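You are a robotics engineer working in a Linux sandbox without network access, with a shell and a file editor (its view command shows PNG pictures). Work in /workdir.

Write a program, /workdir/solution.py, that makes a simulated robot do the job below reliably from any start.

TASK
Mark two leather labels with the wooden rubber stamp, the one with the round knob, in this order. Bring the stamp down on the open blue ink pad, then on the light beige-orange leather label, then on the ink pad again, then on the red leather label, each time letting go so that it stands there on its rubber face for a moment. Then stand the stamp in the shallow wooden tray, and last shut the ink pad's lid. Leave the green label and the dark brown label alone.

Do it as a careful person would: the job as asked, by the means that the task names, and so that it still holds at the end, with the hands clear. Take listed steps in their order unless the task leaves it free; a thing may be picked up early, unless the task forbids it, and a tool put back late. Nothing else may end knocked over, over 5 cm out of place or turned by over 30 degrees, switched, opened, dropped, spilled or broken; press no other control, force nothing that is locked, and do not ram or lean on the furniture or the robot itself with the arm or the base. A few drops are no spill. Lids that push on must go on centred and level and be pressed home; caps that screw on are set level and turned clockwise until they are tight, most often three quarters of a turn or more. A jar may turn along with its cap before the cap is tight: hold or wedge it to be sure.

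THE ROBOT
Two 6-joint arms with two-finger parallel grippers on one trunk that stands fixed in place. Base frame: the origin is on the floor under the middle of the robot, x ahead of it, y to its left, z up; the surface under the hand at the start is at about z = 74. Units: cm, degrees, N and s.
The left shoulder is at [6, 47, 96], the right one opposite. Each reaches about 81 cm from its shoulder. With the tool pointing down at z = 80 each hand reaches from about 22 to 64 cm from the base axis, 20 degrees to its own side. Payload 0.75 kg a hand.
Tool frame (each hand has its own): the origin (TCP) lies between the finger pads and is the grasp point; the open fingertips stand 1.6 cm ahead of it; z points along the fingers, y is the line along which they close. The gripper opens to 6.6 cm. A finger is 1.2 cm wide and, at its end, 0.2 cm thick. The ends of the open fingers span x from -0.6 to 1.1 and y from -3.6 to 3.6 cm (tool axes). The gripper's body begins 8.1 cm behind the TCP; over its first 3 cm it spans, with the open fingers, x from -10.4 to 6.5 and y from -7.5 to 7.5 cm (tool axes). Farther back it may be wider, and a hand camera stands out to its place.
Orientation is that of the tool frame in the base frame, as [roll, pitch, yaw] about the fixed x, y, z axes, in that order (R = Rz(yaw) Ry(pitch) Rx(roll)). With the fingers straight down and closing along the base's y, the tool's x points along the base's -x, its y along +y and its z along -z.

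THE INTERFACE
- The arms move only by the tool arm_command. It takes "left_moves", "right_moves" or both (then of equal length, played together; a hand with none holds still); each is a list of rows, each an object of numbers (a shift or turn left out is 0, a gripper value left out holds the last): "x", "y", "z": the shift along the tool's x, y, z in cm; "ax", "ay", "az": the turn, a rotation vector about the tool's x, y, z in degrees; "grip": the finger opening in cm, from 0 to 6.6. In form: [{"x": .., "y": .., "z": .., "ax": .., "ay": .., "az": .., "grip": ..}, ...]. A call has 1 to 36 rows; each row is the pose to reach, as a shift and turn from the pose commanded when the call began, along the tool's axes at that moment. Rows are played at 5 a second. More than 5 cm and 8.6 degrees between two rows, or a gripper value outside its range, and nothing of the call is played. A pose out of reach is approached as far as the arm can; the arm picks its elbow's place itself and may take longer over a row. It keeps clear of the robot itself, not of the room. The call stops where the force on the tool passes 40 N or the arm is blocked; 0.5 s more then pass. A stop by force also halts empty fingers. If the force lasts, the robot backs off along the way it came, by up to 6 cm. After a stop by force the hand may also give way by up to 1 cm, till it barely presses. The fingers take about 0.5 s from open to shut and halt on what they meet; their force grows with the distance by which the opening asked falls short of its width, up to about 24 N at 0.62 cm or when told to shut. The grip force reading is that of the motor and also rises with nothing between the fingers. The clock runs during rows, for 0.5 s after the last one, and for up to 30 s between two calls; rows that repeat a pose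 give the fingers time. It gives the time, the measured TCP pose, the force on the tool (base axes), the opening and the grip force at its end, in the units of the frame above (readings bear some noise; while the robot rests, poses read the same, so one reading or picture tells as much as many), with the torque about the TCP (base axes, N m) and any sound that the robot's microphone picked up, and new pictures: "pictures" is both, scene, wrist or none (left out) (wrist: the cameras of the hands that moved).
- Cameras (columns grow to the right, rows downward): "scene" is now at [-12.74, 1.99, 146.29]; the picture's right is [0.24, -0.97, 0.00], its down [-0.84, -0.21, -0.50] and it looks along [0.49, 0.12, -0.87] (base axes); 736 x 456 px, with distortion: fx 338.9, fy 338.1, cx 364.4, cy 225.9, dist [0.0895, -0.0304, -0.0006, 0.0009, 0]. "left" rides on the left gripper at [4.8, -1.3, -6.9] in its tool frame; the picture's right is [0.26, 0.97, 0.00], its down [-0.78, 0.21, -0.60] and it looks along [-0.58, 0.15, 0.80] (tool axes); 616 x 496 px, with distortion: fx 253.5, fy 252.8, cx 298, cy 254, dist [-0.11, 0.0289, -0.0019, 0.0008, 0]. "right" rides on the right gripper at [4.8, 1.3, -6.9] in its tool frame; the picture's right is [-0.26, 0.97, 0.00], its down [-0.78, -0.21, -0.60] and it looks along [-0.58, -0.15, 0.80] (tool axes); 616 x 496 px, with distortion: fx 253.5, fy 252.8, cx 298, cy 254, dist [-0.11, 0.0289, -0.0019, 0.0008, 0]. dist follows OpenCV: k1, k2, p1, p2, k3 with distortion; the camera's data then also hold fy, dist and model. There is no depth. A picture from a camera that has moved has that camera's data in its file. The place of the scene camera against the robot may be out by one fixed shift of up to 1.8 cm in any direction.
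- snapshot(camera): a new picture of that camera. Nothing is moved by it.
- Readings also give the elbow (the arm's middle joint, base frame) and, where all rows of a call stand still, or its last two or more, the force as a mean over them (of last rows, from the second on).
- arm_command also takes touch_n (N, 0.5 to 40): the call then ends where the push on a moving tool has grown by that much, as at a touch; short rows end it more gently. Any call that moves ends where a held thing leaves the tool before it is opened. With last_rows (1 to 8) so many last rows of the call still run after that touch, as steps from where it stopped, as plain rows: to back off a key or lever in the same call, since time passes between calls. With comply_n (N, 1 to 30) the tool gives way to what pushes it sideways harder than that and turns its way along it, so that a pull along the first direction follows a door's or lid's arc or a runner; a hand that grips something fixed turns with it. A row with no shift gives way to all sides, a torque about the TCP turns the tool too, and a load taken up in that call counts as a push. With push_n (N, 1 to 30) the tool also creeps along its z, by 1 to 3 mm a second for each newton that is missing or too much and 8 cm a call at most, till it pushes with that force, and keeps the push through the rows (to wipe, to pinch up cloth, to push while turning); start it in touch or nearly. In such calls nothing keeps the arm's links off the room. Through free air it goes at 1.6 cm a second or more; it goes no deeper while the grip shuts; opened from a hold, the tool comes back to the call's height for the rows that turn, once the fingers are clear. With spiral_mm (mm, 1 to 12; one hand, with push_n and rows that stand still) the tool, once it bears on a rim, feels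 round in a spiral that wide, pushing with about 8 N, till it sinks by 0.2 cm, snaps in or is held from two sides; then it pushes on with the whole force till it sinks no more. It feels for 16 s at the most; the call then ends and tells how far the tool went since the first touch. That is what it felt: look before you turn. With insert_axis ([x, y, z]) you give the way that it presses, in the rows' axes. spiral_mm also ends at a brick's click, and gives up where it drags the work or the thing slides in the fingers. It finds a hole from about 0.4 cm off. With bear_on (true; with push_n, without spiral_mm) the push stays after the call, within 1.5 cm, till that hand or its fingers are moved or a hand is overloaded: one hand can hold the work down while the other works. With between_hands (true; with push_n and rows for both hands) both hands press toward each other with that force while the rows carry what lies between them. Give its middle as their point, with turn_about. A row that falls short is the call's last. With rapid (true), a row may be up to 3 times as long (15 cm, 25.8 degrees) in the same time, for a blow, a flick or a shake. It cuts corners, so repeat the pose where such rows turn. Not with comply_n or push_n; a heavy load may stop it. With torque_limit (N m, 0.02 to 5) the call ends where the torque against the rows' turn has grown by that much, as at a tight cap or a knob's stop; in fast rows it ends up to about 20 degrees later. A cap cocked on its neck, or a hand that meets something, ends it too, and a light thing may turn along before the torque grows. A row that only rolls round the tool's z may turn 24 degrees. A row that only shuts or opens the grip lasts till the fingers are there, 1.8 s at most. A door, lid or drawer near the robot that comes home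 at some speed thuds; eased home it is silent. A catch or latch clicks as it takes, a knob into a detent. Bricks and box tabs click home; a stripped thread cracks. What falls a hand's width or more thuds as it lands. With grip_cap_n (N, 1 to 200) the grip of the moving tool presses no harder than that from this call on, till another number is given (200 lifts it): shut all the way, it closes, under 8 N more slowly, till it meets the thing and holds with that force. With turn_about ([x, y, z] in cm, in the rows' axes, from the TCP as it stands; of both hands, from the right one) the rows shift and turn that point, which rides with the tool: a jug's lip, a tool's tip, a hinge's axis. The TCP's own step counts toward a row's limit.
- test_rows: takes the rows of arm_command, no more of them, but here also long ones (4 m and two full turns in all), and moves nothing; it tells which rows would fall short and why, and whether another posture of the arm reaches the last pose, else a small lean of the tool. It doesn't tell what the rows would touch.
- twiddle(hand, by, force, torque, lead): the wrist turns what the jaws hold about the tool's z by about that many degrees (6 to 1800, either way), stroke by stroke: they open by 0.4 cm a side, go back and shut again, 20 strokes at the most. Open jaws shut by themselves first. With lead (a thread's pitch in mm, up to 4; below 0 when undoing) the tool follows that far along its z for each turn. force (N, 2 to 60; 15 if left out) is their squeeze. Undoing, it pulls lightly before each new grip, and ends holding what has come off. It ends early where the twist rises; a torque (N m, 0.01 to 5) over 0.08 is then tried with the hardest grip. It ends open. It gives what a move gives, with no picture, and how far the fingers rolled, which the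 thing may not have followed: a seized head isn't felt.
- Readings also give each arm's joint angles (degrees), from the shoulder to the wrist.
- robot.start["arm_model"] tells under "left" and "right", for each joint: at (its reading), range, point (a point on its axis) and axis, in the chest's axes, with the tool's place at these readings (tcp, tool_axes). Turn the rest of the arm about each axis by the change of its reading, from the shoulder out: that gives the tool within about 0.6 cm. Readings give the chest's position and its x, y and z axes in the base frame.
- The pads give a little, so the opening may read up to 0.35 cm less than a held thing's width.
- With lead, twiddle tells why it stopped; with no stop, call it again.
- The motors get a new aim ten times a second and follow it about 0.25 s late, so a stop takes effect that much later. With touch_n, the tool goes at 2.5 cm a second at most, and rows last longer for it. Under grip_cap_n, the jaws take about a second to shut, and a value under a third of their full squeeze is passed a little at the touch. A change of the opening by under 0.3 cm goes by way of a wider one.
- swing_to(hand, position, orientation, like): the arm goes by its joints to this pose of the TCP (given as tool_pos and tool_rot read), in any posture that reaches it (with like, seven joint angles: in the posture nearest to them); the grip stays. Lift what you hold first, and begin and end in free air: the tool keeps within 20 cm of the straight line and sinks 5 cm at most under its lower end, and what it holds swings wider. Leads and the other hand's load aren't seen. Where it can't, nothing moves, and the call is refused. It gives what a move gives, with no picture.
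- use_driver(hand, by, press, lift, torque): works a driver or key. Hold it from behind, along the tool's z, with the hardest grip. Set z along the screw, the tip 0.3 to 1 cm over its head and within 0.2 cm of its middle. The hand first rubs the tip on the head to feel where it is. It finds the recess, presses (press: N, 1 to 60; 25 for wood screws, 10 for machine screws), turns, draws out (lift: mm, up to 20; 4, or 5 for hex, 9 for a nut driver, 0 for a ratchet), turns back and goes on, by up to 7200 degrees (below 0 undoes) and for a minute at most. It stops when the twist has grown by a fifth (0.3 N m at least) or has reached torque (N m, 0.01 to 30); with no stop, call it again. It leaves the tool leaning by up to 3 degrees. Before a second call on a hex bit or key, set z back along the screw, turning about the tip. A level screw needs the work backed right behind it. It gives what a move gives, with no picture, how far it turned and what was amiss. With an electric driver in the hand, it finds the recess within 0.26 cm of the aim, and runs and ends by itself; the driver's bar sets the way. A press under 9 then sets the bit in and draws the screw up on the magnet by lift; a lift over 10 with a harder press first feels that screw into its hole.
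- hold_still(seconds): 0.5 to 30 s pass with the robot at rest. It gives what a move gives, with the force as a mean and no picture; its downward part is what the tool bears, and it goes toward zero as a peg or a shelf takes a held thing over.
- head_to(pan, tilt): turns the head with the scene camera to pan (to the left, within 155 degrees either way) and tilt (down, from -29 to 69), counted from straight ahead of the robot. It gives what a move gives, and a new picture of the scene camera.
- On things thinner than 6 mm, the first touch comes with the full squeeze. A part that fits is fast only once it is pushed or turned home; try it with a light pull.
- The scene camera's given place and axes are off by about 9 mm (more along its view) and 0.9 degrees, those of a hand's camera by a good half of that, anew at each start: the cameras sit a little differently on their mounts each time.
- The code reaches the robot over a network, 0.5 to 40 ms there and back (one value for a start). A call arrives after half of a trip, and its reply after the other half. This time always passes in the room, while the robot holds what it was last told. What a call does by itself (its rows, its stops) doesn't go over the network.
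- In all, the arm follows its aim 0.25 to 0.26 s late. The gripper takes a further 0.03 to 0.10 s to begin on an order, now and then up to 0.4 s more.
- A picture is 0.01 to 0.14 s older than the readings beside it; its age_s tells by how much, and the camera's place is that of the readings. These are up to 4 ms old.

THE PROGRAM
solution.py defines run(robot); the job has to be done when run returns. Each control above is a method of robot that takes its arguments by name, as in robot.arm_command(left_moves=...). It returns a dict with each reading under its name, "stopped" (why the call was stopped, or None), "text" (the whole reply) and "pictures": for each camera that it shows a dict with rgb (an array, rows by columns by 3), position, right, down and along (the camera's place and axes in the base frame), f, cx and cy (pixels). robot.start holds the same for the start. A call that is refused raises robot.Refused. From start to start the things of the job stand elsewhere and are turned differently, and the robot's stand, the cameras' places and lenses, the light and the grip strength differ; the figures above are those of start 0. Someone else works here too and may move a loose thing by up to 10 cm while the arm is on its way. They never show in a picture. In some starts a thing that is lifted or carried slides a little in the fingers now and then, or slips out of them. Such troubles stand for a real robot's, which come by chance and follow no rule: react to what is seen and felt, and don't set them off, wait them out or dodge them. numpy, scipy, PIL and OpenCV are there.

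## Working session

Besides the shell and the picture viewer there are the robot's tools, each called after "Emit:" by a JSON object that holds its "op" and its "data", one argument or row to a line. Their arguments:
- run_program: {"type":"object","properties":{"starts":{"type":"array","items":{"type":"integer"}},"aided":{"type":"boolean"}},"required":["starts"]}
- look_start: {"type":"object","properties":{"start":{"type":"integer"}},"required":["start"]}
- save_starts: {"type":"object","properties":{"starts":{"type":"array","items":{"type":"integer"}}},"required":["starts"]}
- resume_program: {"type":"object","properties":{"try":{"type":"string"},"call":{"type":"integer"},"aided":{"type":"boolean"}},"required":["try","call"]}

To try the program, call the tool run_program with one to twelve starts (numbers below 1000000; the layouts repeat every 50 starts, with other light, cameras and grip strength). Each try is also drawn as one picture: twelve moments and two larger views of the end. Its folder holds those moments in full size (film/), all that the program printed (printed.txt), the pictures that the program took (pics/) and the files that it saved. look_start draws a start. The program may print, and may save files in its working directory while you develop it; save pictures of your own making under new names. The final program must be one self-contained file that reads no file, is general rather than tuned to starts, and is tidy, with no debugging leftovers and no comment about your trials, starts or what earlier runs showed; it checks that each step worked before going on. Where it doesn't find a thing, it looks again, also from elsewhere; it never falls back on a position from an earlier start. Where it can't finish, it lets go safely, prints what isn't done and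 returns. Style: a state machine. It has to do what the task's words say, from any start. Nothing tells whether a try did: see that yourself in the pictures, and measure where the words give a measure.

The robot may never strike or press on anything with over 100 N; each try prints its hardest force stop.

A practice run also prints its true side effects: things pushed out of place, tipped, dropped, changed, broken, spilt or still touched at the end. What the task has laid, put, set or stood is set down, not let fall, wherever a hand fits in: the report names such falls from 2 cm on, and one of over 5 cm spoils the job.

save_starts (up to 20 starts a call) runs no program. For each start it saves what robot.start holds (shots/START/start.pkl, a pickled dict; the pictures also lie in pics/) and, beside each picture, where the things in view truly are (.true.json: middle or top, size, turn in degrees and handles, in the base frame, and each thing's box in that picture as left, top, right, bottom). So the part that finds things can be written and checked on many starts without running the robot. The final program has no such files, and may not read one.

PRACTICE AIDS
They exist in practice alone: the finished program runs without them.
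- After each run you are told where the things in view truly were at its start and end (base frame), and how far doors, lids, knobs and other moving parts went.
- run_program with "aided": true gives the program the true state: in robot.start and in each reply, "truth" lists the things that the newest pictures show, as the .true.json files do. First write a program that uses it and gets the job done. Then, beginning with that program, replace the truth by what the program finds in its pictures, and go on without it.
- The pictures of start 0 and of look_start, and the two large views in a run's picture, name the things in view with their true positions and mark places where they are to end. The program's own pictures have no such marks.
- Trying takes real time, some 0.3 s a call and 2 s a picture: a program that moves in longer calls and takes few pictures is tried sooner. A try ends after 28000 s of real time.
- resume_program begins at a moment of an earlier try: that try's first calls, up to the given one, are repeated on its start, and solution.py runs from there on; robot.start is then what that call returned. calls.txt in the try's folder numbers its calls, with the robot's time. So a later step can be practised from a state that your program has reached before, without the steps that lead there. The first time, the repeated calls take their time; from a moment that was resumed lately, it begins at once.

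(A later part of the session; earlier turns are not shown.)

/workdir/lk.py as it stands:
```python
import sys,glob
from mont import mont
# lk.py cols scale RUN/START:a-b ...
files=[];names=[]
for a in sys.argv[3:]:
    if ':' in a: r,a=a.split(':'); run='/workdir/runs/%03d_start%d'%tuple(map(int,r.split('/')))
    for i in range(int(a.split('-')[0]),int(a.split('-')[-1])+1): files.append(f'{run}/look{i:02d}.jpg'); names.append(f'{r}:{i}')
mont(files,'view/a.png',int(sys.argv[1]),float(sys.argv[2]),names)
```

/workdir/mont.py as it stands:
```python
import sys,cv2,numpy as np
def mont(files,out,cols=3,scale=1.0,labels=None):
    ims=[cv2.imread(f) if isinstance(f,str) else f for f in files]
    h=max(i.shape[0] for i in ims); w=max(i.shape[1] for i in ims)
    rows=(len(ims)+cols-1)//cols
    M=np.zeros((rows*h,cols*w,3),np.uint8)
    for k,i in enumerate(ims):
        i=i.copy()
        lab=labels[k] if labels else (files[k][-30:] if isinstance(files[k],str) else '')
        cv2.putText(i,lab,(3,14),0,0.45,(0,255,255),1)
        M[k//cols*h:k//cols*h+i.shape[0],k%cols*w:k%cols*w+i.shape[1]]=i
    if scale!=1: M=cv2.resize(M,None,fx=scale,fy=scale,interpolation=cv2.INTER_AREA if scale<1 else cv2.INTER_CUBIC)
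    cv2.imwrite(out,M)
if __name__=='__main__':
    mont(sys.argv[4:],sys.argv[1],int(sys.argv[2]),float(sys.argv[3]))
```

```bash
cd /workdir && ls runs/037_start820064* && cat runs/037_start820064/printed.txt | head -50 && cat runs/037_start820064/trace.txt | cut -c1-220 | head -200
```

```text
calls.txt
film
film.png
log.pkl
look00.jpg
look01.jpg
look02.jpg
look03.jpg
look04.jpg
look05.jpg
look06.jpg
look07.jpg
look08.jpg
look09.jpg
look10.jpg
look11.jpg
look12.jpg
look13.jpg
look14.jpg
look15.jpg
look16.jpg
look17.jpg
look18.jpg
look19.jpg
look20.jpg
look21.jpg
look22.jpg
look23.jpg
look24.jpg
look25.jpg
look26.jpg
look27.jpg
look28.jpg
look29.jpg
look30.jpg
look31.jpg
look32.jpg
look33.jpg
look34.jpg
look35.jpg
look36.jpg
look37.jpg
look38.jpg
look39.jpg
look40.jpg
look41.jpg
look42.jpg
look43.jpg
look44.jpg
look45.jpg
look46.jpg
look47.jpg
look48.jpg
look49.jpg
look50.jpg
look51.jpg
look52.jpg
look53.jpg
pics
printed.txt
solution.py
trace.txt
The stamp stood on the pad.
The stamp stood on the beige label.
The stamp stood on the pad.
The stamp stood on the red label.
The stamp stood in the tray.
The ink pad's lid is shut.
The job is done.
looks 54 calls 184 real 392
PREPARE step 0 c0 t0.0 right q [62. 38. 49.  0. 94. 62.] w 6.59
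  look 0 c2 scene S:pa10/98 S:tr9/94 S:st9/98 S:re0/0 S:gr10/100 S:br10/98 S:be10/100 S:ro10/68 err [-0.  -0.   0.7  0.5 -0.4 -0. ]
  look 1 c3 left pa6/94 tr7/100 gr6/99 br8/96 be10/100 pa6/95 S:re7/33 gr6/97 S:ro10/80 err [-0.1 -0.1 -0.2 -0.1  0.5 -1.7]
  look 2 c4 right pa7/90 tr4/100 gr10/100 be5/100 tr4/100 S:re10/100 be5/100 err [ 0.2 -0.2  0.2 -0.2  2.3 -4.1]
    move c5 left n13 to [33.  45.8 98.3] miss [ 0.02 -0.18  0.3 ] 0.8 dq [-0.1 -0.6 -0.1 -0.4 -0.1 -0. ] F [14.7, -0.5, 0.2]
    move c6 right n19 to [ 33.1 -45.9  98. ] miss [0.1  0.11 0.  ] 1.4 dq [-0.7 -0.1  0.1  1.3 -0.5 -0.9] F [13.9, 1.2, 2.9]
  look 3 c7 scene pa10/98 tr9/94 re10/100 gr10/100 br10/97 be10/100 ro10/61 st10/100 ro10/61 S:ro10/61 err [ 0.2  1.5  0.8  0.8 -0.3 -0.7]
SURVEY step 0 c7 t14.7 right q [  1.  -3. 110.   1.  73. -49.] w 6.59
APPROACH step 0 c7 t14.7 right q [  1.  -3. 110.   1.  73. -49.] w 6.59
    move c10 left n24 to [42.4 -2.7 85.9] miss [ 0.08  0.04 -0.56] 0.9 dq [-0.   1.  -0.9  0.5  0.7  0. ] F [-13.5, 18.3, 1.8]
  look 4 c11 left re8/99 st10/100 err [-0.1 -0.1 -0.2  0.2  0.7 -1.4] knob [-0.01  0.44  6.05] lean 0.0 z 73.97
GRASP step 0 c11 t22.9 left q [-54.  58.  46.  -1.  57.   4.] w 4.98
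    move c12 left n7 to [43.8 -4.2 79.9] miss [ 0.12  0.15 -0.19] 0.2 dq [ 0.1  0.1  0.1  0.2 -0.   0.1] F [-16.6, 20.6, 3.1]
    move c13 left n1 to [43.7 -4.2 79.9] miss [ 0.07  0.11 -0.2 ] 0.3 dq [ 0.1  0.3 -0.2 -0.   0.2  0.1] F [-7.7, 11.3, -3.9]
    move c14 left n1 to [43.8 -4.3 79.9] miss [ 0.11  0.02 -0.22] 0.1 dq [ 0.1  0.3 -0.1  0.1 -0.2 -0. ] F [11.4, -14.2, -2.9]
  look 5 c15 left st10/99 err [-0.1 -0.1 -0.2  0.2  0.7 -1.4] knob [-0.   -0.07 -0.36] lean 0.3 z 74.09
    move c16 left n1 to [43.6 -4.1 79.5] miss [-0.03  0.11 -0.7 ] 0.5 dq [-0.1  0.7 -0.   0.3 -0.2 -0.4] F [17.6, -22.5, -5.3]
    move c17 left n1 to [43.6 -3.9 79.5] miss [-0.07  0.35 -0.69] 0.9 dq [ 0.2  0.4  0.4 -0.2  0.   0.1] F [15.9, -22.5, -7.8]
    move c18 left n1 to [43.5 -4.1 79.9] miss [-0.14  0.17 -0.32] 0.5 dq [-0.   0.1  0.4  0.   0.  -0.3] F [3.9, -4.0, -7.7]
  look 6 c19 left st10/100 err [-0.1 -0.1 -0.2  0.2  0.7 -1.4] knob [-0.31  0.   -0.2 ] lean 0.3 z 74.07
    move c20 left n1 to [43.6 -4.2 80.3] miss [0.02 0.08 0.16] 0.4 dq [ 0.  -0.1 -0.3  0.2  0.6 -0.3] F [-12.2, 17.2, -0.4]
  look 7 c21 left re3/0 st10/100 re3/0 err [-0.1 -0.1 -0.2  0.2  0.7 -1.4] knob [-0.04 -0.05  0.18] lean 0.2 z 74.08
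    move c24 left n4 to [43.7 -4.2 83.2] miss [-0.04  0.03 -0.66] 0.5 dq [-0.   0.7 -0.2 -0.1 -0.   0.1] F [0.0, 1.2, -9.9]
  look 8 c25 left re7/100 st8/97 err [-0.1 -0.1 -0.2  0.2  0.7 -1.5] knob [0.03 0.07 0.26] lean 0.4 z 76.84
CARRY step 0 c25 t33.5 left q [-53.  65.  39.  -1.  57.   4.] w 2.74
    move c26 left n16 to [38.3  9.4 86.1] miss [-0.02  0.03  0.48] 0.6 dq [-0.  -0.8  0.4  0.2 -0.2 -0.1] F [2.1, -2.4, 6.4]
  look 9 c27 left pa5/80 pa5/80 st7/95 err [-0.1 -0.2 -0.   0.2  0.7 -1.5] knob [0.21 0.08 0.1 ] lean 2.1 z 79.86
SET_DOWN step 0 c27 t37.7 left q [-48.  35.  88.  -7.  37.  17.] w 2.74
    move c28 left n2 to [41.2  9.3 84.6] miss [-0.15  0.15  0.07] 0.0 dq [ 0.  -0.4  0.6 -0.1 -0.2  0.1] F [-13.0, 12.1, 1.9]
    move c29 left n2 to [41.4  9.2 82.8] miss [0.04 0.04 0.08] 0.2 dq [ 0.1 -0.1  0.1  0.  -0.   0.2] F [1.6, -2.4, 6.2]
  look 10 c30 left pa6/82 pa6/82 st6/98 err [-0.1 -0.2 -0.   0.2  0.7 -1.5] knob [0.2  0.04 0.1 ] lean 0.5 z 76.57
    move c31 left n1 to [41.4  9.2 82.4] miss [0.07 0.05 0.05] 0.4 dq [ 0.1 -0.1  0.2  0.  -0.2 -0.3] F [3.4, -2.6, 5.8]
    move c32 left n2 to [41.4  9.1 81.8] miss [ 0.04 -0.05  0.04] 0.2 dq [-0.  -0.  -0.   0.1 -0.2 -0.2] F [1.6, -0.8, 4.8]
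    lower dz [ 0.   -0.21 -0.22 -0.26 -0.25] Fz [4.8, 5.7, 9.1, 12.4, 2.6] end [ 0.03 -0.12  0.04]
  look 11 c37 left pa6/94 pa6/94 st7/100 err [-0.1 -0.2 -0.   0.2  0.8 -1.5] knob [0.19 0.04 0.1 ] lean 0.9 z 75.34
  on pad True [-0.1   0.11  1.34] yaw -0 lean 0.9
LET_STAND step 0 c37 t44.7 left q [-45.  44.  82.  -8.  36.  21.] w 2.74
    move c39 left n7 to [40.8 10.3 88.6] miss [ 0.25 -0.18  0.8 ] 0.9 dq [ 0.1 -0.6 -0.5 -0.1  0.2 -0.1] F [13.6, -13.2, -5.5]
  look 12 c41 left pa7/95 re7/79 st10/99 re7/79 err [-0.1 -0.2 -0.   0.1  0.6 -1.6] knob [ 1.23 -0.11  7.17] lean 0.3 z 75.36
  on pad True [-0.07  0.06  1.36] yaw -0 lean 0.3
SURVEY step 1 c41 t50.3 left q [-45.  34.  83.  -7.  43.  20.] w 4.98
APPROACH step 1 c41 t50.3 left q [-45.  34.  83.  -7.  43.  20.] w 4.98
  on pad True [-0.07  0.06  1.36] yaw -0 lean 0.3
    move c42 left n3 to [40.8 10.  87.5] miss [-0.12  0.03 -0.37] 0.2 dq [-0.   0.2  0.5 -0.2 -0.6  0.2] F [-12.8, 13.8, -0.3]
  look 13 c43 left pa8/98 re7/99 st10/98 err [-0.1 -0.2  0.   0.1  0.5 -1.7] knob [0.11 0.1  6.15] lean 0.2 z 75.34
GRASP step 1 c43 t52.1 left q [-46.  41.  73.  -3.  56.  16.] w 4.98
    move c44 left n7 to [41.3  9.2 81.3] miss [-0.02  0.03 -0.18] 0.2 dq [ 0.1  0.2 -0.  -0.2 -0.   0.2] F [0.7, -0.2, 5.7]
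  look 14 c45 left pa6/89 re3/100 pa6/89 st10/100 re3/100 err [-0.1 -0.1 -0.   0.1  0.5 -1.7] knob [-0.11 -0.01 -0.17] lean 0.4 z 75.30
    move c48 left n4 to [41.5  9.  84.8] miss [ 0.18 -0.15  0.06] 0.2 dq [-0.   0.3 -0.6  0.1  0.2 -0.1] F [-0.1, 0.4, -10.4]
  look 15 c49 left pa5/95 pa5/95 st7/100 err [-0.1 -0.1  0.   0.1  0.5 -1.7] knob [-0.    0.05 -0.21] lean 0.6 z 78.88
CARRY step 1 c49 t58.1 left q [-46.  45.  71.  -3.  54.  15.] w 2.66
    move c50 left n8 to [46.2 24.7 84.6] miss [0.04 0.07 0.4 ] 0.4 dq [ 0.2 -0.5 -0.  -0.3  0.3  0. ] F [15.5, -9.8, -4.5]
  look 16 c51 left br4/100 be10/100 ro5/95 st5/98 br4/100 ro5/95 err [-0.1 -0.1  0.   0.1  0.4 -1.7] knob [-0.19  0.06 -0.09] lean 0.9 z 78.66
SET_DOWN step 1 c51 t60.8 left q [-30.  35.  88.   2.  46. -13.] w 2.66
    move c52 left n2 to [46.  27.6 83.3] miss [ 0.05 -0.12  0.02] 0.6 dq [ 0.2  0.  -0.1 -0.9 -0.1  0.6] F [15.6, -7.8, -5.4]
    move c53 left n2 to [45.8 27.6 81.3] miss [-0.2  -0.05 -0.19] 0.4 dq [-0.1  0.2  0.2 -0.2  0.  -0.1] F [2.4, -0.9, 5.9]
    move c54 left n1 to [46.  27.7 81.6] miss [ 0.01 -0.02  0.14] 0.3 dq [-0.1 -0.2  0.1  0.3 -0.1 -0.2] F [-1.3, -0.1, -10.4]
  look 17 c55 left br4/100 be3/100 ro3/53 st6/100 br4/100 be3/100 ro3/53 err [-0.1 -0.1  0.1  0.2  0.4 -1.6] knob [-0.1   0.08 -0.1 ] lean 1.6 z 75.64
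    move c56 left n1 to [46.1 27.6 81.3] miss [ 0.07 -0.05  0.15] 0.3 dq [ 0.1 -0.1 -0.1 -0.4  0.1  0.4] F [-13.4, 5.4, 0.8]
    move c57 left n2 to [46.  27.6 80.5] miss [-0.04 -0.04 -0.06] 0.2 dq [-0.1  0.1 -0.1 -0.   0.1 -0.1] F [4.1, -1.1, 4.8]
    lower dz [ 0.   -0.29 -0.32 -0.3 ] Fz [4.8, 8.4, 14.4, 1.0] end [-0.2  -0.02 -0.11]
  look 18 c61 left br4/100 st7/100 br4/100 err [-0.1 -0.1  0.1  0.2  0.4 -1.6] knob [-0.13  0.07 -0.11] lean 0.4 z 74.24
  on beige label True [-0.13  0.12  0.24] yaw 1 lean 0.4
LET_STAND step 1 c61 t68.2 left q [-27.  38.  94.   2.  39. -11.] w 2.66
    move c63 left n7 to [45.  27.9 86.7] miss [-0.06 -0.01  0.03] 0.4 dq [-0.1 -0.3  0.4  0.1 -0.5 -0.2] F [-1.3, 0.2, -10.6]
  look 19 c65 left br10/96 ro7/70 st10/100 S:be0/0 ro7/70 err [-0.1 -0.1  0.   0.2  0.4 -1.6] knob [0.2  0.14 6.57] lean 0.3 z 74.14
  look 20 c66 scene pa10/98 tr9/93 re10/100 gr10/100 br10/98 ro4/61 S:be0/0 ro4/61 err [ 0.3  1.2  0.8  0.7 -0.3 -0.4]
  on beige label True [-0.17  0.13  0.14] yaw 1 lean 0.3
SURVEY step 2 c66 t73.5 left q [-27.  29.  93.   2.  48. -11.] w 4.99
APPROACH step 2 c66 t73.5 left q [-27.  29.  93.   2.  48. -11.] w 4.99
    move c67 left n1 to [45.  28.  86.7] miss [-0.12 -0.02  0.05] 0.3 dq [-0.2 -0.1  0.   0.2  0.3 -0.4] F [15.2, -9.0, -2.9]
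  look 21 c68 left br10/97 ro7/70 st10/100 ro7/70 err [-0.1 -0.1 -0.   0.2  0.5 -1.6] knob [0.15 0.04 6.56] lean 0.2 z 74.12
GRASP step 2 c68 t75.3 left q [-27.  29.  94.   2.  47. -11.] w 4.99
    move c69 left n7 to [45.9 27.8 80.1] miss [-0.07  0.03 -0.17] 0.2 dq [-0.   0.2  0.1  0.  -0.   0.1] F [0.2, -2.1, 5.3]
  look 22 c70 left br3/100 ro4/50 st10/100 br3/100 ro3/49 err [-0.1 -0.1  0.   0.2  0.5 -1.6] knob [-0.08 -0.02 -0.22] lean 0.2 z 74.19
    move c73 left n4 to [45.8 27.7 83.4] miss [-0.09 -0.   -0.08] 0.3 dq [ 0.   0.   0.2 -0.2 -0.1  0.4] F [-0.8, 1.0, -10.4]
  look 23 c74 left br7/100 be4/100 ro3/69 st6/100 be4/100 ro3/71 err [-0.1 -0.1  0.   0.2  0.5 -1.6] knob [-0.05  0.1  -0.36] lean 1.0 z 77.71
CARRY step 2 c74 t81.0 left q [-26.  34.  94.   2.  43. -10.] w 2.62
    move c75 left n9 to [41.3  9.4 84.8] miss [ 0.1   0.12 -0.25] 0.6 dq [-0.   0.3 -0.1  0.6  0.  -0.5] F [-12.5, 14.6, 0.2]
  look 24 c76 left pa5/95 pa5/95 st6/100 err [-0.1 -0.1  0.   0.2  0.5 -1.6] knob [-0.01  0.04 -0.46] lean 0.5 z 79.13
SET_DOWN step 2 c76 t83.6 left q [-46.  45.  71.  -2.  55.  14.] w 2.62
    move c77 left n1 to [41.3  9.3 83.9] miss [ 0.01  0.   -0.07] 0.4 dq [-0.1 -0.   0.2  0.3 -0.4 -0.1] F [1.4, -3.2, 5.7]
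    move c78 left n2 to [41.4  9.3 82.2] miss [ 0.06 -0.01  0.04] 0.1 dq [ 0.   0.  -0.1  0.   0.1  0.1] F [2.2, -2.8, 6.1]
  look 25 c79 left pa6/89 re4/100 pa6/89 st6/98 re4/100 err [-0.1 -0.1  0.   0.1  0.5 -1.7] knob [ 0.04  0.04 -0.48] lean 0.4 z 76.53
    move c80 left n1 to [41.3  9.3 81.8] miss [-0.03  0.03  0.06] 0.2 dq [ 0.1 -0.1  0.1 -0.2 -0.   0.1] F [2.2, -4.2, 5.2]
    move c81 left n2 to [41.4  9.3 81.2] miss [ 0.08  0.08 -0.  ] 0.4 dq [ 0.1  0.  -0.1  0.   0.1 -0.3] F [-0.9, 2.8, 4.1]
    lower dz [ 0.   -0.05 -0.2  -0.23 -0.21] Fz [4.1, 5.9, 7.7, 13.4, 3.2] end [0.1  0.01 0.04]
  look 26 c86 left pa6/91 re3/100 pa6/91 st6/98 re3/100 err [-0.1 -0.1  0.   0.1  0.5 -1.7] knob [ 0.02  0.05 -0.46] lean 0.7 z 75.31
  on pad True [-0.18 -0.06  1.31] yaw 0 lean 0.7
LET_STAND step 2 c86 t90.1 left q [-46.  49.  73.  -3.  49.  15.] w 2.62
    move c88 left n7 to [41.   9.9 87.3] miss [ 0.07 -0.06 -0.14] 0.6 dq [-0.1  0.6 -0.7  0.4  0.7 -0.5] F [1.0, -0.5, -10.2]
  look 27 c90 left pa8/95 re7/100 st10/94 err [-0.1 -0.1  0.   0.1  0.5 -1.7] knob [0.3  0.02 5.95] lean 0.2 z 75.31
  on pad True [-0.15 -0.07  1.31] yaw 0 lean 0.2
SURVEY step 3 c90 t95.5 left q [-46.  42.  71.  -2.  58.  14.] w 4.99
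APPROACH step 3 c90 t95.5 left q [-46.  42.  71.  -2.  58.  14.] w 4.99
  on pad True [-0.15 -0.07  1.31] yaw 0 lean 0.2
    move c91 left n18 to [32.9 45.8 98.5] miss [-0.06 -0.23  0.5 ] 1.7 dq [ 0.  -1.4  0.3 -0.7 -0.4  0.2] F [13.8, -0.5, 1.7]
    move c94 right n26 to [39.5  7.4 87.4] miss [-0.19 -0.19  0.12] 0.2 dq [ 0.  -0.6  0.9  0.1 -0.1  0. ] F [-11.1, -21.0, 1.9]
  look 28 c95 right pa7/97 tr4/98 re10/100 br3/0 be7/100 ro6/70 tr4/98 st10/100 br3/0 ro6/70 err [-0.7 -0.1  0.3  0.4  2.6 -5.5] knob [0.44 0.67 6.51] lean 0.4 z 75.16
GRASP step 3 c95 t107.5 right q [ 60.  56.  50. -10.  46.  20.] w 5.0
    move c96 right n7 to [41.3  9.6 81. ] miss [-0.16  0.19 -0.23] 0.2 dq [ 0.3  0.6 -0.7 -0.2  0.3  0.4] F [-11.8, -23.9, 4.7]
    move c97 right n1 to [41.1  9.4 80.5] miss [-0.36 -0.01 -0.8 ] 0.7 dq [ 0.3  0.6  0.1  0.  -0.   0.2] F [15.7, 28.5, -7.1]
    move c98 right n1 to [41.1  9.5 80.9] miss [-0.28  0.14 -0.35] 0.4 dq [ 0.2  0.5 -0.4  0.2  0.3 -0. ] F [-1.5, -1.5, -9.2]
  look 29 c99 right ro6/64 st10/81 ro5/66 err [-0.7 -0.   0.3  0.4  2.7 -5.5] knob [-0.26 -0.3  -0.45] lean 0.3 z 75.30
    move c100 right n1 to [41.3  9.5 81.4] miss [-0.01  0.18 -0.03] 0.5 dq [ 0.   0.4 -0.8  0.3  0.3 -0.7] F [11.7, 21.9, -8.2]
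  look 30 c101 right ro6/67 st10/89 ro6/67 err [-0.7 -0.   0.3  0.4  2.7 -5.5] knob [ 0.13 -0.12 -0.08] lean 0.4 z 75.28
    move c104 right n4 to [41.2  9.5 84.9] miss [-0.08 -0.06  0.01] 0.3 dq [-0.  -0.2  0.3  0.3  0.  -0. ] F [-0.6, -0.8, -9.5]
  look 31 c105 right pa4/98 tr3/98 re3/95 br10/95 be10/100 pa4/98 tr3/98 st8/81 re3/95 err [-0.7 -0.   0.3  0.5  2.7 -5.6] knob [ 0.12 -0.14 -0.12] lean 0.2 z 78.83
CARRY step 3 c105 t115.6 right q [ 60.  65.  39. -10.  48.  20.] w 2.66
    move c106 right n13 to [50.5 -1.8 84.6] miss [-0.19  0.09  0.18] 0.4 dq [ 0.1 -0.4  0.4  0.3 -0.1  0.1] F [3.7, 3.9, 4.4]
  look 32 c107 right re10/98 br10/95 be10/100 st8/81 err [-0.8 -0.   0.2  0.7  2.6 -5.8] knob [ 0.16 -0.12 -0.12] lean 0.7 z 78.58
SET_DOWN step 3 c107 t119.3 right q [ 43.  57.  54.  11.  40. -19.] w 2.66
    move c108 right n3 to [53.6 -4.9 83.3] miss [-0.14 -0.08 -0.1 ] 0.2 dq [-0.  -0.2  0.6  0.2 -0.3 -0.1] F [-19.4, -15.2, 2.1]
    move c109 right n2 to [53.9 -4.7 81.7] miss [0.15 0.1  0.07] 0.2 dq [-0.   0.2 -0.5 -0.   0.1  0. ] F [-9.8, -9.9, 4.0]
  look 33 c110 right re6/100 br3/0 be9/99 st8/87 re6/100 br4/0 err [-0.8 -0.1  0.2  0.7  2.6 -5.7] knob [ 0.19 -0.13 -0.15] lean 0.5 z 75.63
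    move c111 right n1 to [53.8 -4.7 81.2] miss [0.15 0.09 0.  ] 0.4 dq [ 0.   0.2 -0.4 -0.2 -0.2 -0.1] F [0.4, 0.8, 3.4]
    move c112 right n2 to [53.6 -4.8 80.6] miss [-0.09  0.01  0.  ] 0.3 dq [ 0.   0.  -0.1  0.2  0.3 -0.1] F [3.8, 3.9, 4.1]
    lower dz [ 0.   -0.25 -0.27 -0.28 -0.28] Fz [4.1, 5.4, 7.4, 11.1, 3.7] end [-0.01  0.09 -0.03]
  look 34 c117 right re3/100 be8/99 st8/96 re3/98 err [-0.8 -0.1  0.2  0.7  2.6 -5.7] knob [ 0.17 -0.14 -0.11] lean 0.9 z 74.26
  on red label True [0.13 0.17 0.26] yaw 1 lean 0.9
LET_STAND step 3 c117 t126.3 right q [ 39.  62.  53.  16.  37. -28.] w 2.66
    move c119 right n7 to [52.1 -7.1 86.2] miss [-0.12 -0.08  0.15] 0.3 dq [-0.  -0.3  0.1  0.1  0.5  0.1] F [17.4, 15.5, -4.8]
  look 35 c121 right pa4/95 re3/0 be10/99 pa4/95 st10/99 re3/0 S:re0/0 err [-0.8 -0.1  0.2  0.8  2.6 -5.7] knob [ 0.4  -0.21  6.49] lean 0.3 z 74.24
  look 36 c122 scene pa10/98 tr9/94 gr10/100 br10/98 be10/100 ro10/60 S:re0/0 ro10/60 err [ 0.2  1.2  0.7  0.8 -0.2 -0.5]
  on red label True [0.11 0.12 0.24] yaw 1 lean 0.3
SURVEY step 4 c122 t131.3 right q [ 38.  52.  60.  15.  42. -27.] w 4.98
APPROACH step 4 c122 t131.3 right q [ 38.  52.  60.  15.  42. -27.] w 4.98
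    move c123 right n15 to [50.5 -5.7 85.1] miss [-0.12 -0.1  -0.71] 0.9 dq [-0.2  0.4  0.3  1.1 -0.5 -0.8] F [13.9, 15.9, -5.1]
  look 37 c124 right st10/99 err [-0.8 -0.1  0.2  0.8  2.6 -5.7] knob [ 0.24 -0.06  5.77] lean 0.1 z 74.23
GRASP step 4 c124 t135.4 right q [ 50.  52.  66. -37.  37.  62.] w 4.98
    move c125 right n6 to [53.9 -4.8 80.9] miss [0.09 0.19 0.53] 0.4 dq [ 0.1 -0.2 -0.6  0.3  0.6 -0.1] F [-14.7, -15.9, 5.2]
    move c126 right n1 to [53.7 -4.9 80.3] miss [-0.04  0.1  -0.  ] 0.5 dq [ 0.  -0.1  0.3 -0.3 -0.6  0.5] F [-1.0, 0.6, 4.0]
  look 38 c127 right st10/99 err [-0.8 -0.1  0.2  0.8  2.6 -5.7] knob [ 0.02 -0.08 -0.09] lean 0.2 z 74.28
    move c130 right n4 to [53.6 -4.8 83.8] miss [-0.03  0.01 -0.09] 0.3 dq [ 0.1  0.2 -0.3  0.   0.4 -0.1] F [0.1, -0.7, -9.3]
  look 39 c131 right re5/97 st8/96 re5/95 err [-0.8 -0.1  0.2  0.7  2.5 -5.6] knob [ 0.   -0.09 -0.04] lean 0.2 z 77.76
HAND_OVER step 4 c131 t141.4 right q [ 48.  58.  56. -35.  38.  58.] w 2.63
    move c134 right n30 to [31.9 -0.2 83.1] miss [-0.04 -0.14  0.08] 0.9 dq [ 0.  -0.1 -0.3 -1.   0.6  0.3] F [2.1, 2.6, 4.7]
  look 40 c135 right pa4/85 tr3/70 gr9/98 br10/82 be6/100 ro4/58 pa4/89 tr3/65 st7/100 ro4/61 err [-0.8 -0.   0.2  0.4  2.7 -5.3] knob [ 0.21 -0.09 -0.23] lean 0.8 z 77.01
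     !! 136 left hand out of reach, approached as far as the arm can: row 17 (row 17: the arm can't take that pose from this posture; short by 1.2 cm and 1.0 degrees)
    move c137 left n4 to [28.9  5.1 83.6] miss [ 0.    0.23 -0.38] 0.8 dq [ 0.2  0.3  0.1  0.   0.3 -0.2] F [2.3, -1.2, 6.5]
  look 41 c138 left pa6/98 st8/98 err [-0.3 -0.1  0.   0.1  0.6 -1.5] knob [-3.98 -0.19  5.44] lean 1.2 z 76.80
    move c139 left n7 to [30.8  1.6 78.6] miss [-0.09  0.24 -0.38] 0.4 dq [ 0.1  0.3  0.4  0.5 -0.6 -0.2] F [-6.0, 9.7, 9.2]
    move c140 left n1 to [30.8  1.4 78.6] miss [-0.1   0.01 -0.32] 0.5 dq [ 0.   0.4 -0.1  1.   0.  -1.1] F [-3.5, 4.5, -8.0]
    move c141 left n1 to [30.8  1.4 78.6] miss [-0.08 -0.   -0.31] 0.4 dq [ 0.   0.4 -0.1  0.7  0.1 -0.8] F [4.9, -9.5, -9.1]
  look 42 c142 left pa3/79 pa3/79 st7/88 err [-0.3 -0.1  0.   0.1  0.6 -1.5] knob [-4.83  0.1  -0.94] lean 1.6 z 76.77
    move c147 right n7 to [33.5 -3.1 88.5] miss [ 0.13 -0.08  0.37] 0.7 dq [-0.  -0.6  0.1 -0.4 -0.1 -0. ] F [12.0, 13.2, -6.4]
    move c148 right n20 to [ 32.9 -46.   98.2] miss [-0.15  0.    0.21] 1.2 dq [-0.7 -0.9  0.4  1.  -0.2 -0.7] F [14.6, 0.2, 1.5]
  look 43 c149 left pa3/88 re3/0 pa3/88 st8/91 re3/0 err [-0.3 -0.1  0.   0.1  0.6 -1.5] knob [-4.75  0.06 -0.9 ] lean 2.1 z 76.80
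CARRY step 4 c149 t170.8 left q [-62.  45. 104.  -4. -17.   1.] w 2.85
    move c151 left n34 to [31.3 33.9 80.6] miss [ 0.14 -0.3   0.13] 1.6 dq [ 0.  -0.1  0.2 -1.2 -0.1  1.6] F [4.7, 0.0, 5.8]
  look 44 c152 left pa7/90 tr5/98 re6/65 gr10/91 tr5/97 st7/90 re6/63 err [-0.3 -0.1  0.2  0.2  0.6 -1.7] knob [-4.72  0.06 -1.  ] lean 2.1 z 78.65
SET_DOWN step 4 c152 t179.0 left q [ -3.  39. 110. -39.  69. 155.] w 2.85
    move c153 left n1 to [31.4 34.  79.6] miss [ 0.06 -0.12  0.07] 0.9 dq [ 0.1 -0.1  0.2 -0.6 -0.1  0.9] F [-10.2, 1.8, 6.9]
    move c154 left n2 to [31.4 33.9 77.7] miss [ 0.15 -0.14 -0.04] 0.6 dq [-0.1  0.2 -0.3 -0.3  0.1  0.6] F [-11.0, 2.0, 5.5]
    move c155 left n1 to [31.5 34.1 77.6] miss [ 0.18  0.02 -0.07] 0.4 dq [ 0.1  0.3 -0.4  0.   0.1  0.4] F [8.5, -1.1, -10.9]
  look 45 c156 left pa4/91 tr4/94 pa4/91 tr4/94 st7/90 err [-0.3 -0.2  0.2  0.2  0.6 -1.8] knob [-4.68  0.07 -0.95] lean 2.1 z 75.54
    move c157 left n1 to [31.3 33.9 77.2] miss [ 0.12 -0.07 -0.03] 0.5 dq [ 0.  -0.   0.  -0.4 -0.3  0.1] F [-12.5, 0.7, 5.8]
    move c158 left n2 to [31.3 34.  76.7] miss [ 0.05  0.03 -0.02] 0.2 dq [ 0.   0.1 -0.1  0.1  0.   0.1] F [-9.6, 1.8, 6.5]
    lower dz [ 0.   -0.22 -0.27 -0.3  -0.28] Fz [6.5, 6.3, 10.7, 18.6, 6.1] end [ 0.14  0.05 -0.05]
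  look 46 c163 left pa4/93 tr3/78 pa4/93 tr3/76 st5/94 err [-0.3 -0.2  0.2  0.2  0.6 -1.8] knob [-4.71  0.1  -1.  ] lean 0.3 z 74.46
  on tray True [0.08 0.15 0.46] yaw 85 lean 0.3
LET_STAND step 4 c163 t186.8 left q [ -4.  47. 107. -37.  67. 159.] w 2.84
    move c165 left n7 to [33.9 36.5 81.4] miss [-0.02 -0.11  0.02] 0.3 dq [-0.2 -0.1  0.1 -0.1 -0.1  0.2] F [-3.4, -0.4, -9.7]
  look 47 c167 left pa7/85 tr8/66 re6/67 gr5/46 pa7/85 tr8/67 st6/83 re6/68 gr5/46 err [-0.3 -0.2  0.2  0.2  0.6 -1.8] knob [-3.79  0.05  5.16] lean 0.1 z 74.54
  on tray True [ 0.06 -0.15  0.54] yaw 85 lean 0.1
SURVEY step 5 c167 t192.6 left q [ -0.  41. 102. -32.  76. 155.] w 4.98
SHUT_LID step 5 c167 t192.6 left q [ -0.  41. 102. -32.  76. 155.] w 4.98
    move c169 left n32 to [41.1  5.4 89.9] miss [-0.09  0.13 -0.13] 0.6 dq [-0.2 -0.1  0.4  0.5 -0.1 -0.7] F [-13.3, 17.2, 0.0]
  look 48 c170 left pa10/100 be10/100 ro7/72 ro7/72 err [-0.4 -0.3  0.3  0.3  0.4 -1.7]
    move c172 left n5 to [41.  -1.6 87.7] miss [-0.17  0.08 -0.16] 0.4 dq [-0.2 -0.2  0.6  0.2 -0.1 -0.5] F [-16.0, 25.5, -2.3]
  look 49 c173 left pa9/99 re3/50 be6/100 ro9/59 re3/50 be6/100 ro10/56 err [-0.4 -0.3  0.3  0.3  0.4 -1.7]
    move c174 left n6 to [41.1 -1.4 81.7] miss [-0.    0.19 -0.13] 0.2 dq [ 0.1 -0.3  0.8  0.1 -0.4 -0.1] F [2.1, -5.3, 5.2]
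    move c175 left n1 to [41.1 -1.6 81.7] miss [-0.03  0.04 -0.15] 0.5 dq [ 0.1  0.2 -0.2 -0.4  0.2  0.1] F [-17.4, 25.6, 1.2]
     !! 176 heard: thud
    move c176 left n20 to [41.3 10.6 80.3] miss [ 0.16  0.08 -0.17] 0.3 dq [ 0.2  0.3 -0.3 -0.1  0.1  0. ] F [5.9, -7.3, 1.9]
    move c177 left n6 to [40.5 10.7 90.8] miss [ 0.09 -0.08  0.11] 0.4 dq [-0.   0.1 -0.4  0.1  0.2 -0.5] F [-0.2, 0.9, -9.2]
CHECK_LID step 5 c178 t214.4 left q [-49.  38.  70.   7.  64. -42.] w 5.01
  look 50 c179 left pa10/0 br6/98 be10/100 ro5/73 pa10/0 S:pa10/0 ro5/73 err [-0.4 -0.3  0.3  0.3  0.4 -1.7]
  look 51 c180 scene pa9/28 tr8/94 re10/100 gr10/100 br10/97 be10/100 ro10/66 pa9/28 S:pa10/100 ro10/66 err [ 0.1  1.3  0.8  0.8 -0.2 -0.6]
CHECK_TRAY step 5 c180 t214.4 left q [-49.  38.  70.   7.  64. -42.] w 5.01
  look 52 c181 scene pa10/100 tr8/95 re10/100 gr10/100 br10/98 be10/100 ro10/67 st10/60 S:st10/60 ro10/67 err [ 0.   1.3  0.8  0.7 -0.2 -0.6]
    move c182 left n12 to [29.7 31.9 87.6] miss [ 0.3  -0.12  0.5 ] 0.9 dq [ 0.1 -0.7 -0.4 -0.   0.2  0.4] F [11.3, -9.0, -2.5]
  look 53 c183 left tr9/97 gr10/98 br10/100 be7/100 ro10/76 st10/83 ro10/76 err [-0.4 -0.3  0.3  0.3  0.4 -1.7] knob [0.04 0.54 7.32] lean 0.1 z 74.26
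  on tray True [0.13 0.34 0.26] yaw 85 lean 0.1
    move c184 left n14 to [33.  45.9 98. ] miss [-0.03 -0.07 -0.  ] 0.7 dq [-0.1 -0.4  0.4 -0.1 -0.4 -0.5] F [1.1, -0.8, -9.7]
```

```bash
cd /workdir && tail -32 runs/037_start820028/trace.txt | cut -c1-220; tail -14 runs/037_start820064/calls.txt | cut -c1-400; ls runs/037_start820064/film runs/037_start820064/pics | head -90
```

```text
  look 38 c140 right tr4/88 br5/92 be10/100 ro10/71 tr4/88 st8/96 br5/95 ro10/72 err [ 0.7  0.4 -0.5 -2.8  0.4 -0.9] knob [-0.15 -0.04 -0.12] lean 0.1 z 75.64
    move c141 right n1 to [32.4 20.  81.3] miss [0.1  0.08 0.17] 0.6 dq [-0.1 -0.  -0.  -0.4 -0.5 -0. ] F [4.4, 14.5, -5.0]
    move c142 right n1 to [32.3 19.9 81.1] miss [ 0.04 -0.06 -0.08] 0.2 dq [-0.   0.   0.1  0.   0.  -0.2] F [2.2, 7.6, -1.7]
    move c143 right n2 to [32.3 19.8 80.5] miss [ 0.01 -0.08 -0.06] 0.3 dq [-0.  -0.   0.1  0.1  0.3  0. ] F [-6.4, -22.9, 6.6]
    lower dz [ 0.   -0.13 -0.12 -0.1  -0.12] Fz [6.6, 7.8, 6.4, 6.3, 4.4] end [0.03 0.09 0.06]
  look 39 c148 right tr4/76 br4/93 be10/100 ro10/72 tr4/76 st8/94 br4/92 ro10/73 err [ 0.7  0.5 -0.6 -2.8  0.4 -0.9] knob [-0.05 -0.05 -0.17] lean 0.3 z 74.46
  on tray True [-0.03 -1.77  0.46] yaw -1 lean 0.3
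LET_STAND step 4 c148 t174.4 right q [ 69.  72.  43. -13.  13.  16.] w 2.7
    move c150 right n7 to [30.6 16.4 84.5] miss [-0.06  0.04 -0.38] 0.4 dq [ 0.2  0.4 -0.1 -2.7 -0.1  3. ] F [7.5, 21.8, -7.3]
  look 40 c152 right tr6/85 br4/94 be10/100 ro10/74 tr6/87 st10/84 br4/96 ro10/74 err [ 0.7  0.4 -0.6 -2.8  0.4 -0.9] knob [ 0.51 -0.18  5.66] lean 0.1 z 74.46
  on tray True [-0.04 -1.75  0.46] yaw -2 lean 0.1
SURVEY step 5 c152 t179.5 right q [ 70.  59.  61. -19.  10.  23.] w 4.99
SHUT_LID step 5 c152 t179.5 right q [ 70.  59.  61. -19.  10.  23.] w 4.99
    move c153 right n8 to [35.6  3.5 90.4] miss [-0.33  0.19  0.33] 0.5 dq [ 0.4 -0.5  0.4 -0.1 -0.4  0.3] F [-0.8, -0.1, -7.4]
  look 41 c154 right pa8/100 tr7/98 br6/99 be10/100 ro10/69 ro10/69 err [ 0.7  0.4 -0.6 -2.8  0.1 -0.8]
    move c156 right n4 to [28.7  4.5 87.8] miss [-0.39  0.01 -0.08] 0.3 dq [ 0.3 -0.1  0.3  0.2 -0.   0.3] F [10.0, 20.4, -2.5]
  look 42 c157 right pa9/76 tr6/93 gr10/100 pa9/77 tr6/95 err [ 0.7  0.2 -0.3 -2.7  0.2 -0.8]
    move c158 right n6 to [29.1  4.5 82.1] miss [0.17 0.06 0.25] 0.7 dq [-0.2 -0.2 -0.   0.4 -0.1  0.1] F [2.3, 3.5, 5.7]
    move c159 right n1 to [29.   4.3 81.8] miss [ 0.03 -0.18 -0.08] 0.5 dq [-0.  -0.   0.1 -0.3  0.4  0.2] F [-2.3, -4.8, 3.4]
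    move c160 right n1 to [29.   4.4 81.9] miss [ 0.04 -0.01  0.04] 0.5 dq [ 0.1  0.  -0.2 -0.6  0.2  0.4] F [-2.9, -9.1, 0.2]
     !! 161 heard: thud
    move c161 right n20 to [41.   2.4 80.5] miss [0.04 0.06 0.06] 0.5 dq [-0.1  0.2 -0.5  0.5  0.5 -0.8] F [-13.5, -15.3, 2.8]
    move c162 right n6 to [40.   0.9 90.5] miss [-0.2   0.   -0.21] 0.5 dq [-0.  -0.   0.4  0.6 -0.2 -0.3] F [11.8, 16.5, -3.4]
CHECK_LID step 5 c163 t196.0 right q [54. 48. 56.  4. 57. -8.] w 4.97
  look 43 c164 right pa9/18 tr6/100 be9/100 ro10/69 pa8/0 S:pa8/100 ro10/69 err [ 0.7  0.3 -0.3 -2.6  0.3 -0.8]
CHECK_TRAY step 5 c164 t196.0 right q [54. 48. 56.  4. 57. -8.] w 4.97
  look 44 c165 scene pa10/95 tr10/99 re10/100 gr10/100 br10/100 be10/100 ro10/52 st10/51 S:st9/68 ro10/52 err [ 1.7  0.3 -1.   0.1  0.  -1.1]
    move c166 right n22 to [ 32.9 -45.8  98.4] miss [-0.07  0.18  0.39] 1.8 dq [-0.6 -1.1  0.3  1.3 -0.3 -1.5] F [11.9, 1.0, 1.0]
    move c167 left n13 to [31.6 20.8 87. ] miss [-0.13  0.24 -0.03] 0.1 dq [ 0.1 -0.4  0.6  0.1 -0.3  0. ] F [-8.2, 8.5, 3.3]
  look 45 c168 left tr10/99 gr10/100 br10/98 be4/68 st10/81 be4/68 err [-1.8  0.   0.2  4.1 -1.9  1.2] knob [-0.09 -0.15  6.65] lean 0.1 z 74.23
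  on tray True [ 0.04 -1.74  0.23] yaw 2 lean 0.1
    move c169 left n13 to [33.  45.7 98.5] miss [-0.   -0.3   0.52] 1.6 dq [ 0.1 -1.1 -0.  -1.1 -0.1  0.1] F [12.5, -1.2, -1.4]
171 202.0 s arm_command
172 203.6 s arm_command
173 203.6 s snapshot
174 205.8 s arm_command
175 206.5 s arm_command
176 211.1 s arm_command
177 212.8 s arm_command
178 214.4 s arm_command
179 214.4 s snapshot
180 215.3 s snapshot
181 216.2 s snapshot
182 221.0 s arm_command
183 221.0 s snapshot
184 224.6 s arm_command
runs/037_start820064/film:
00_0s.png
01_6s.png
02_28s.png
03_45s.png
04_61s.png
05_74s.png
06_100s.png
07_119s.png
08_139s.png
09_166s.png
10_211s.png
11_225s.png

runs/037_start820064/pics:
000_left.json
000_left.png
000_right.json
000_right.png
000_scene.json
000_scene.png
001_scene.json
001_scene.png
002_scene.json
002_scene.png
003_left.json
003_left.png
004_right.json
004_right.png
009_scene.json
009_scene.png
014_left.json
014_left.png
018_left.json
018_left.png
023_left.json
023_left.png
025_left.json
025_left.png
030_left.json
030_left.png
032_left.json
032_left.png
036_left.json
036_left.png
044_left.json
044_left.png
049_left.json
049_left.png
051_left.json
051_left.png
053_left.json
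053_left.png
058_left.json
058_left.png
061_left.json
061_left.png
065_left.json
065_left.png
072_left.json
072_left.png
077_left.json
077_left.png
078_scene.json
078_scene.png
080_left.json
080_left.png
082_left.json
082_left.png
087_left.json
087_left.png
089_left.json
089_left.png
093_left.json
093_left.png
100_left.json
100_left.png
105_left.json
105_left.png
112_right.json
112_right.png
116_right.json
116_right.png
119_right.json
119_right.png
123_right.json
123_right.png
126_right.json
126_right.png
129_right.json
```

```bash
cd /workdir && python lk.py 3 1.0 37/820064:48-53
```

```text
(no output)
```

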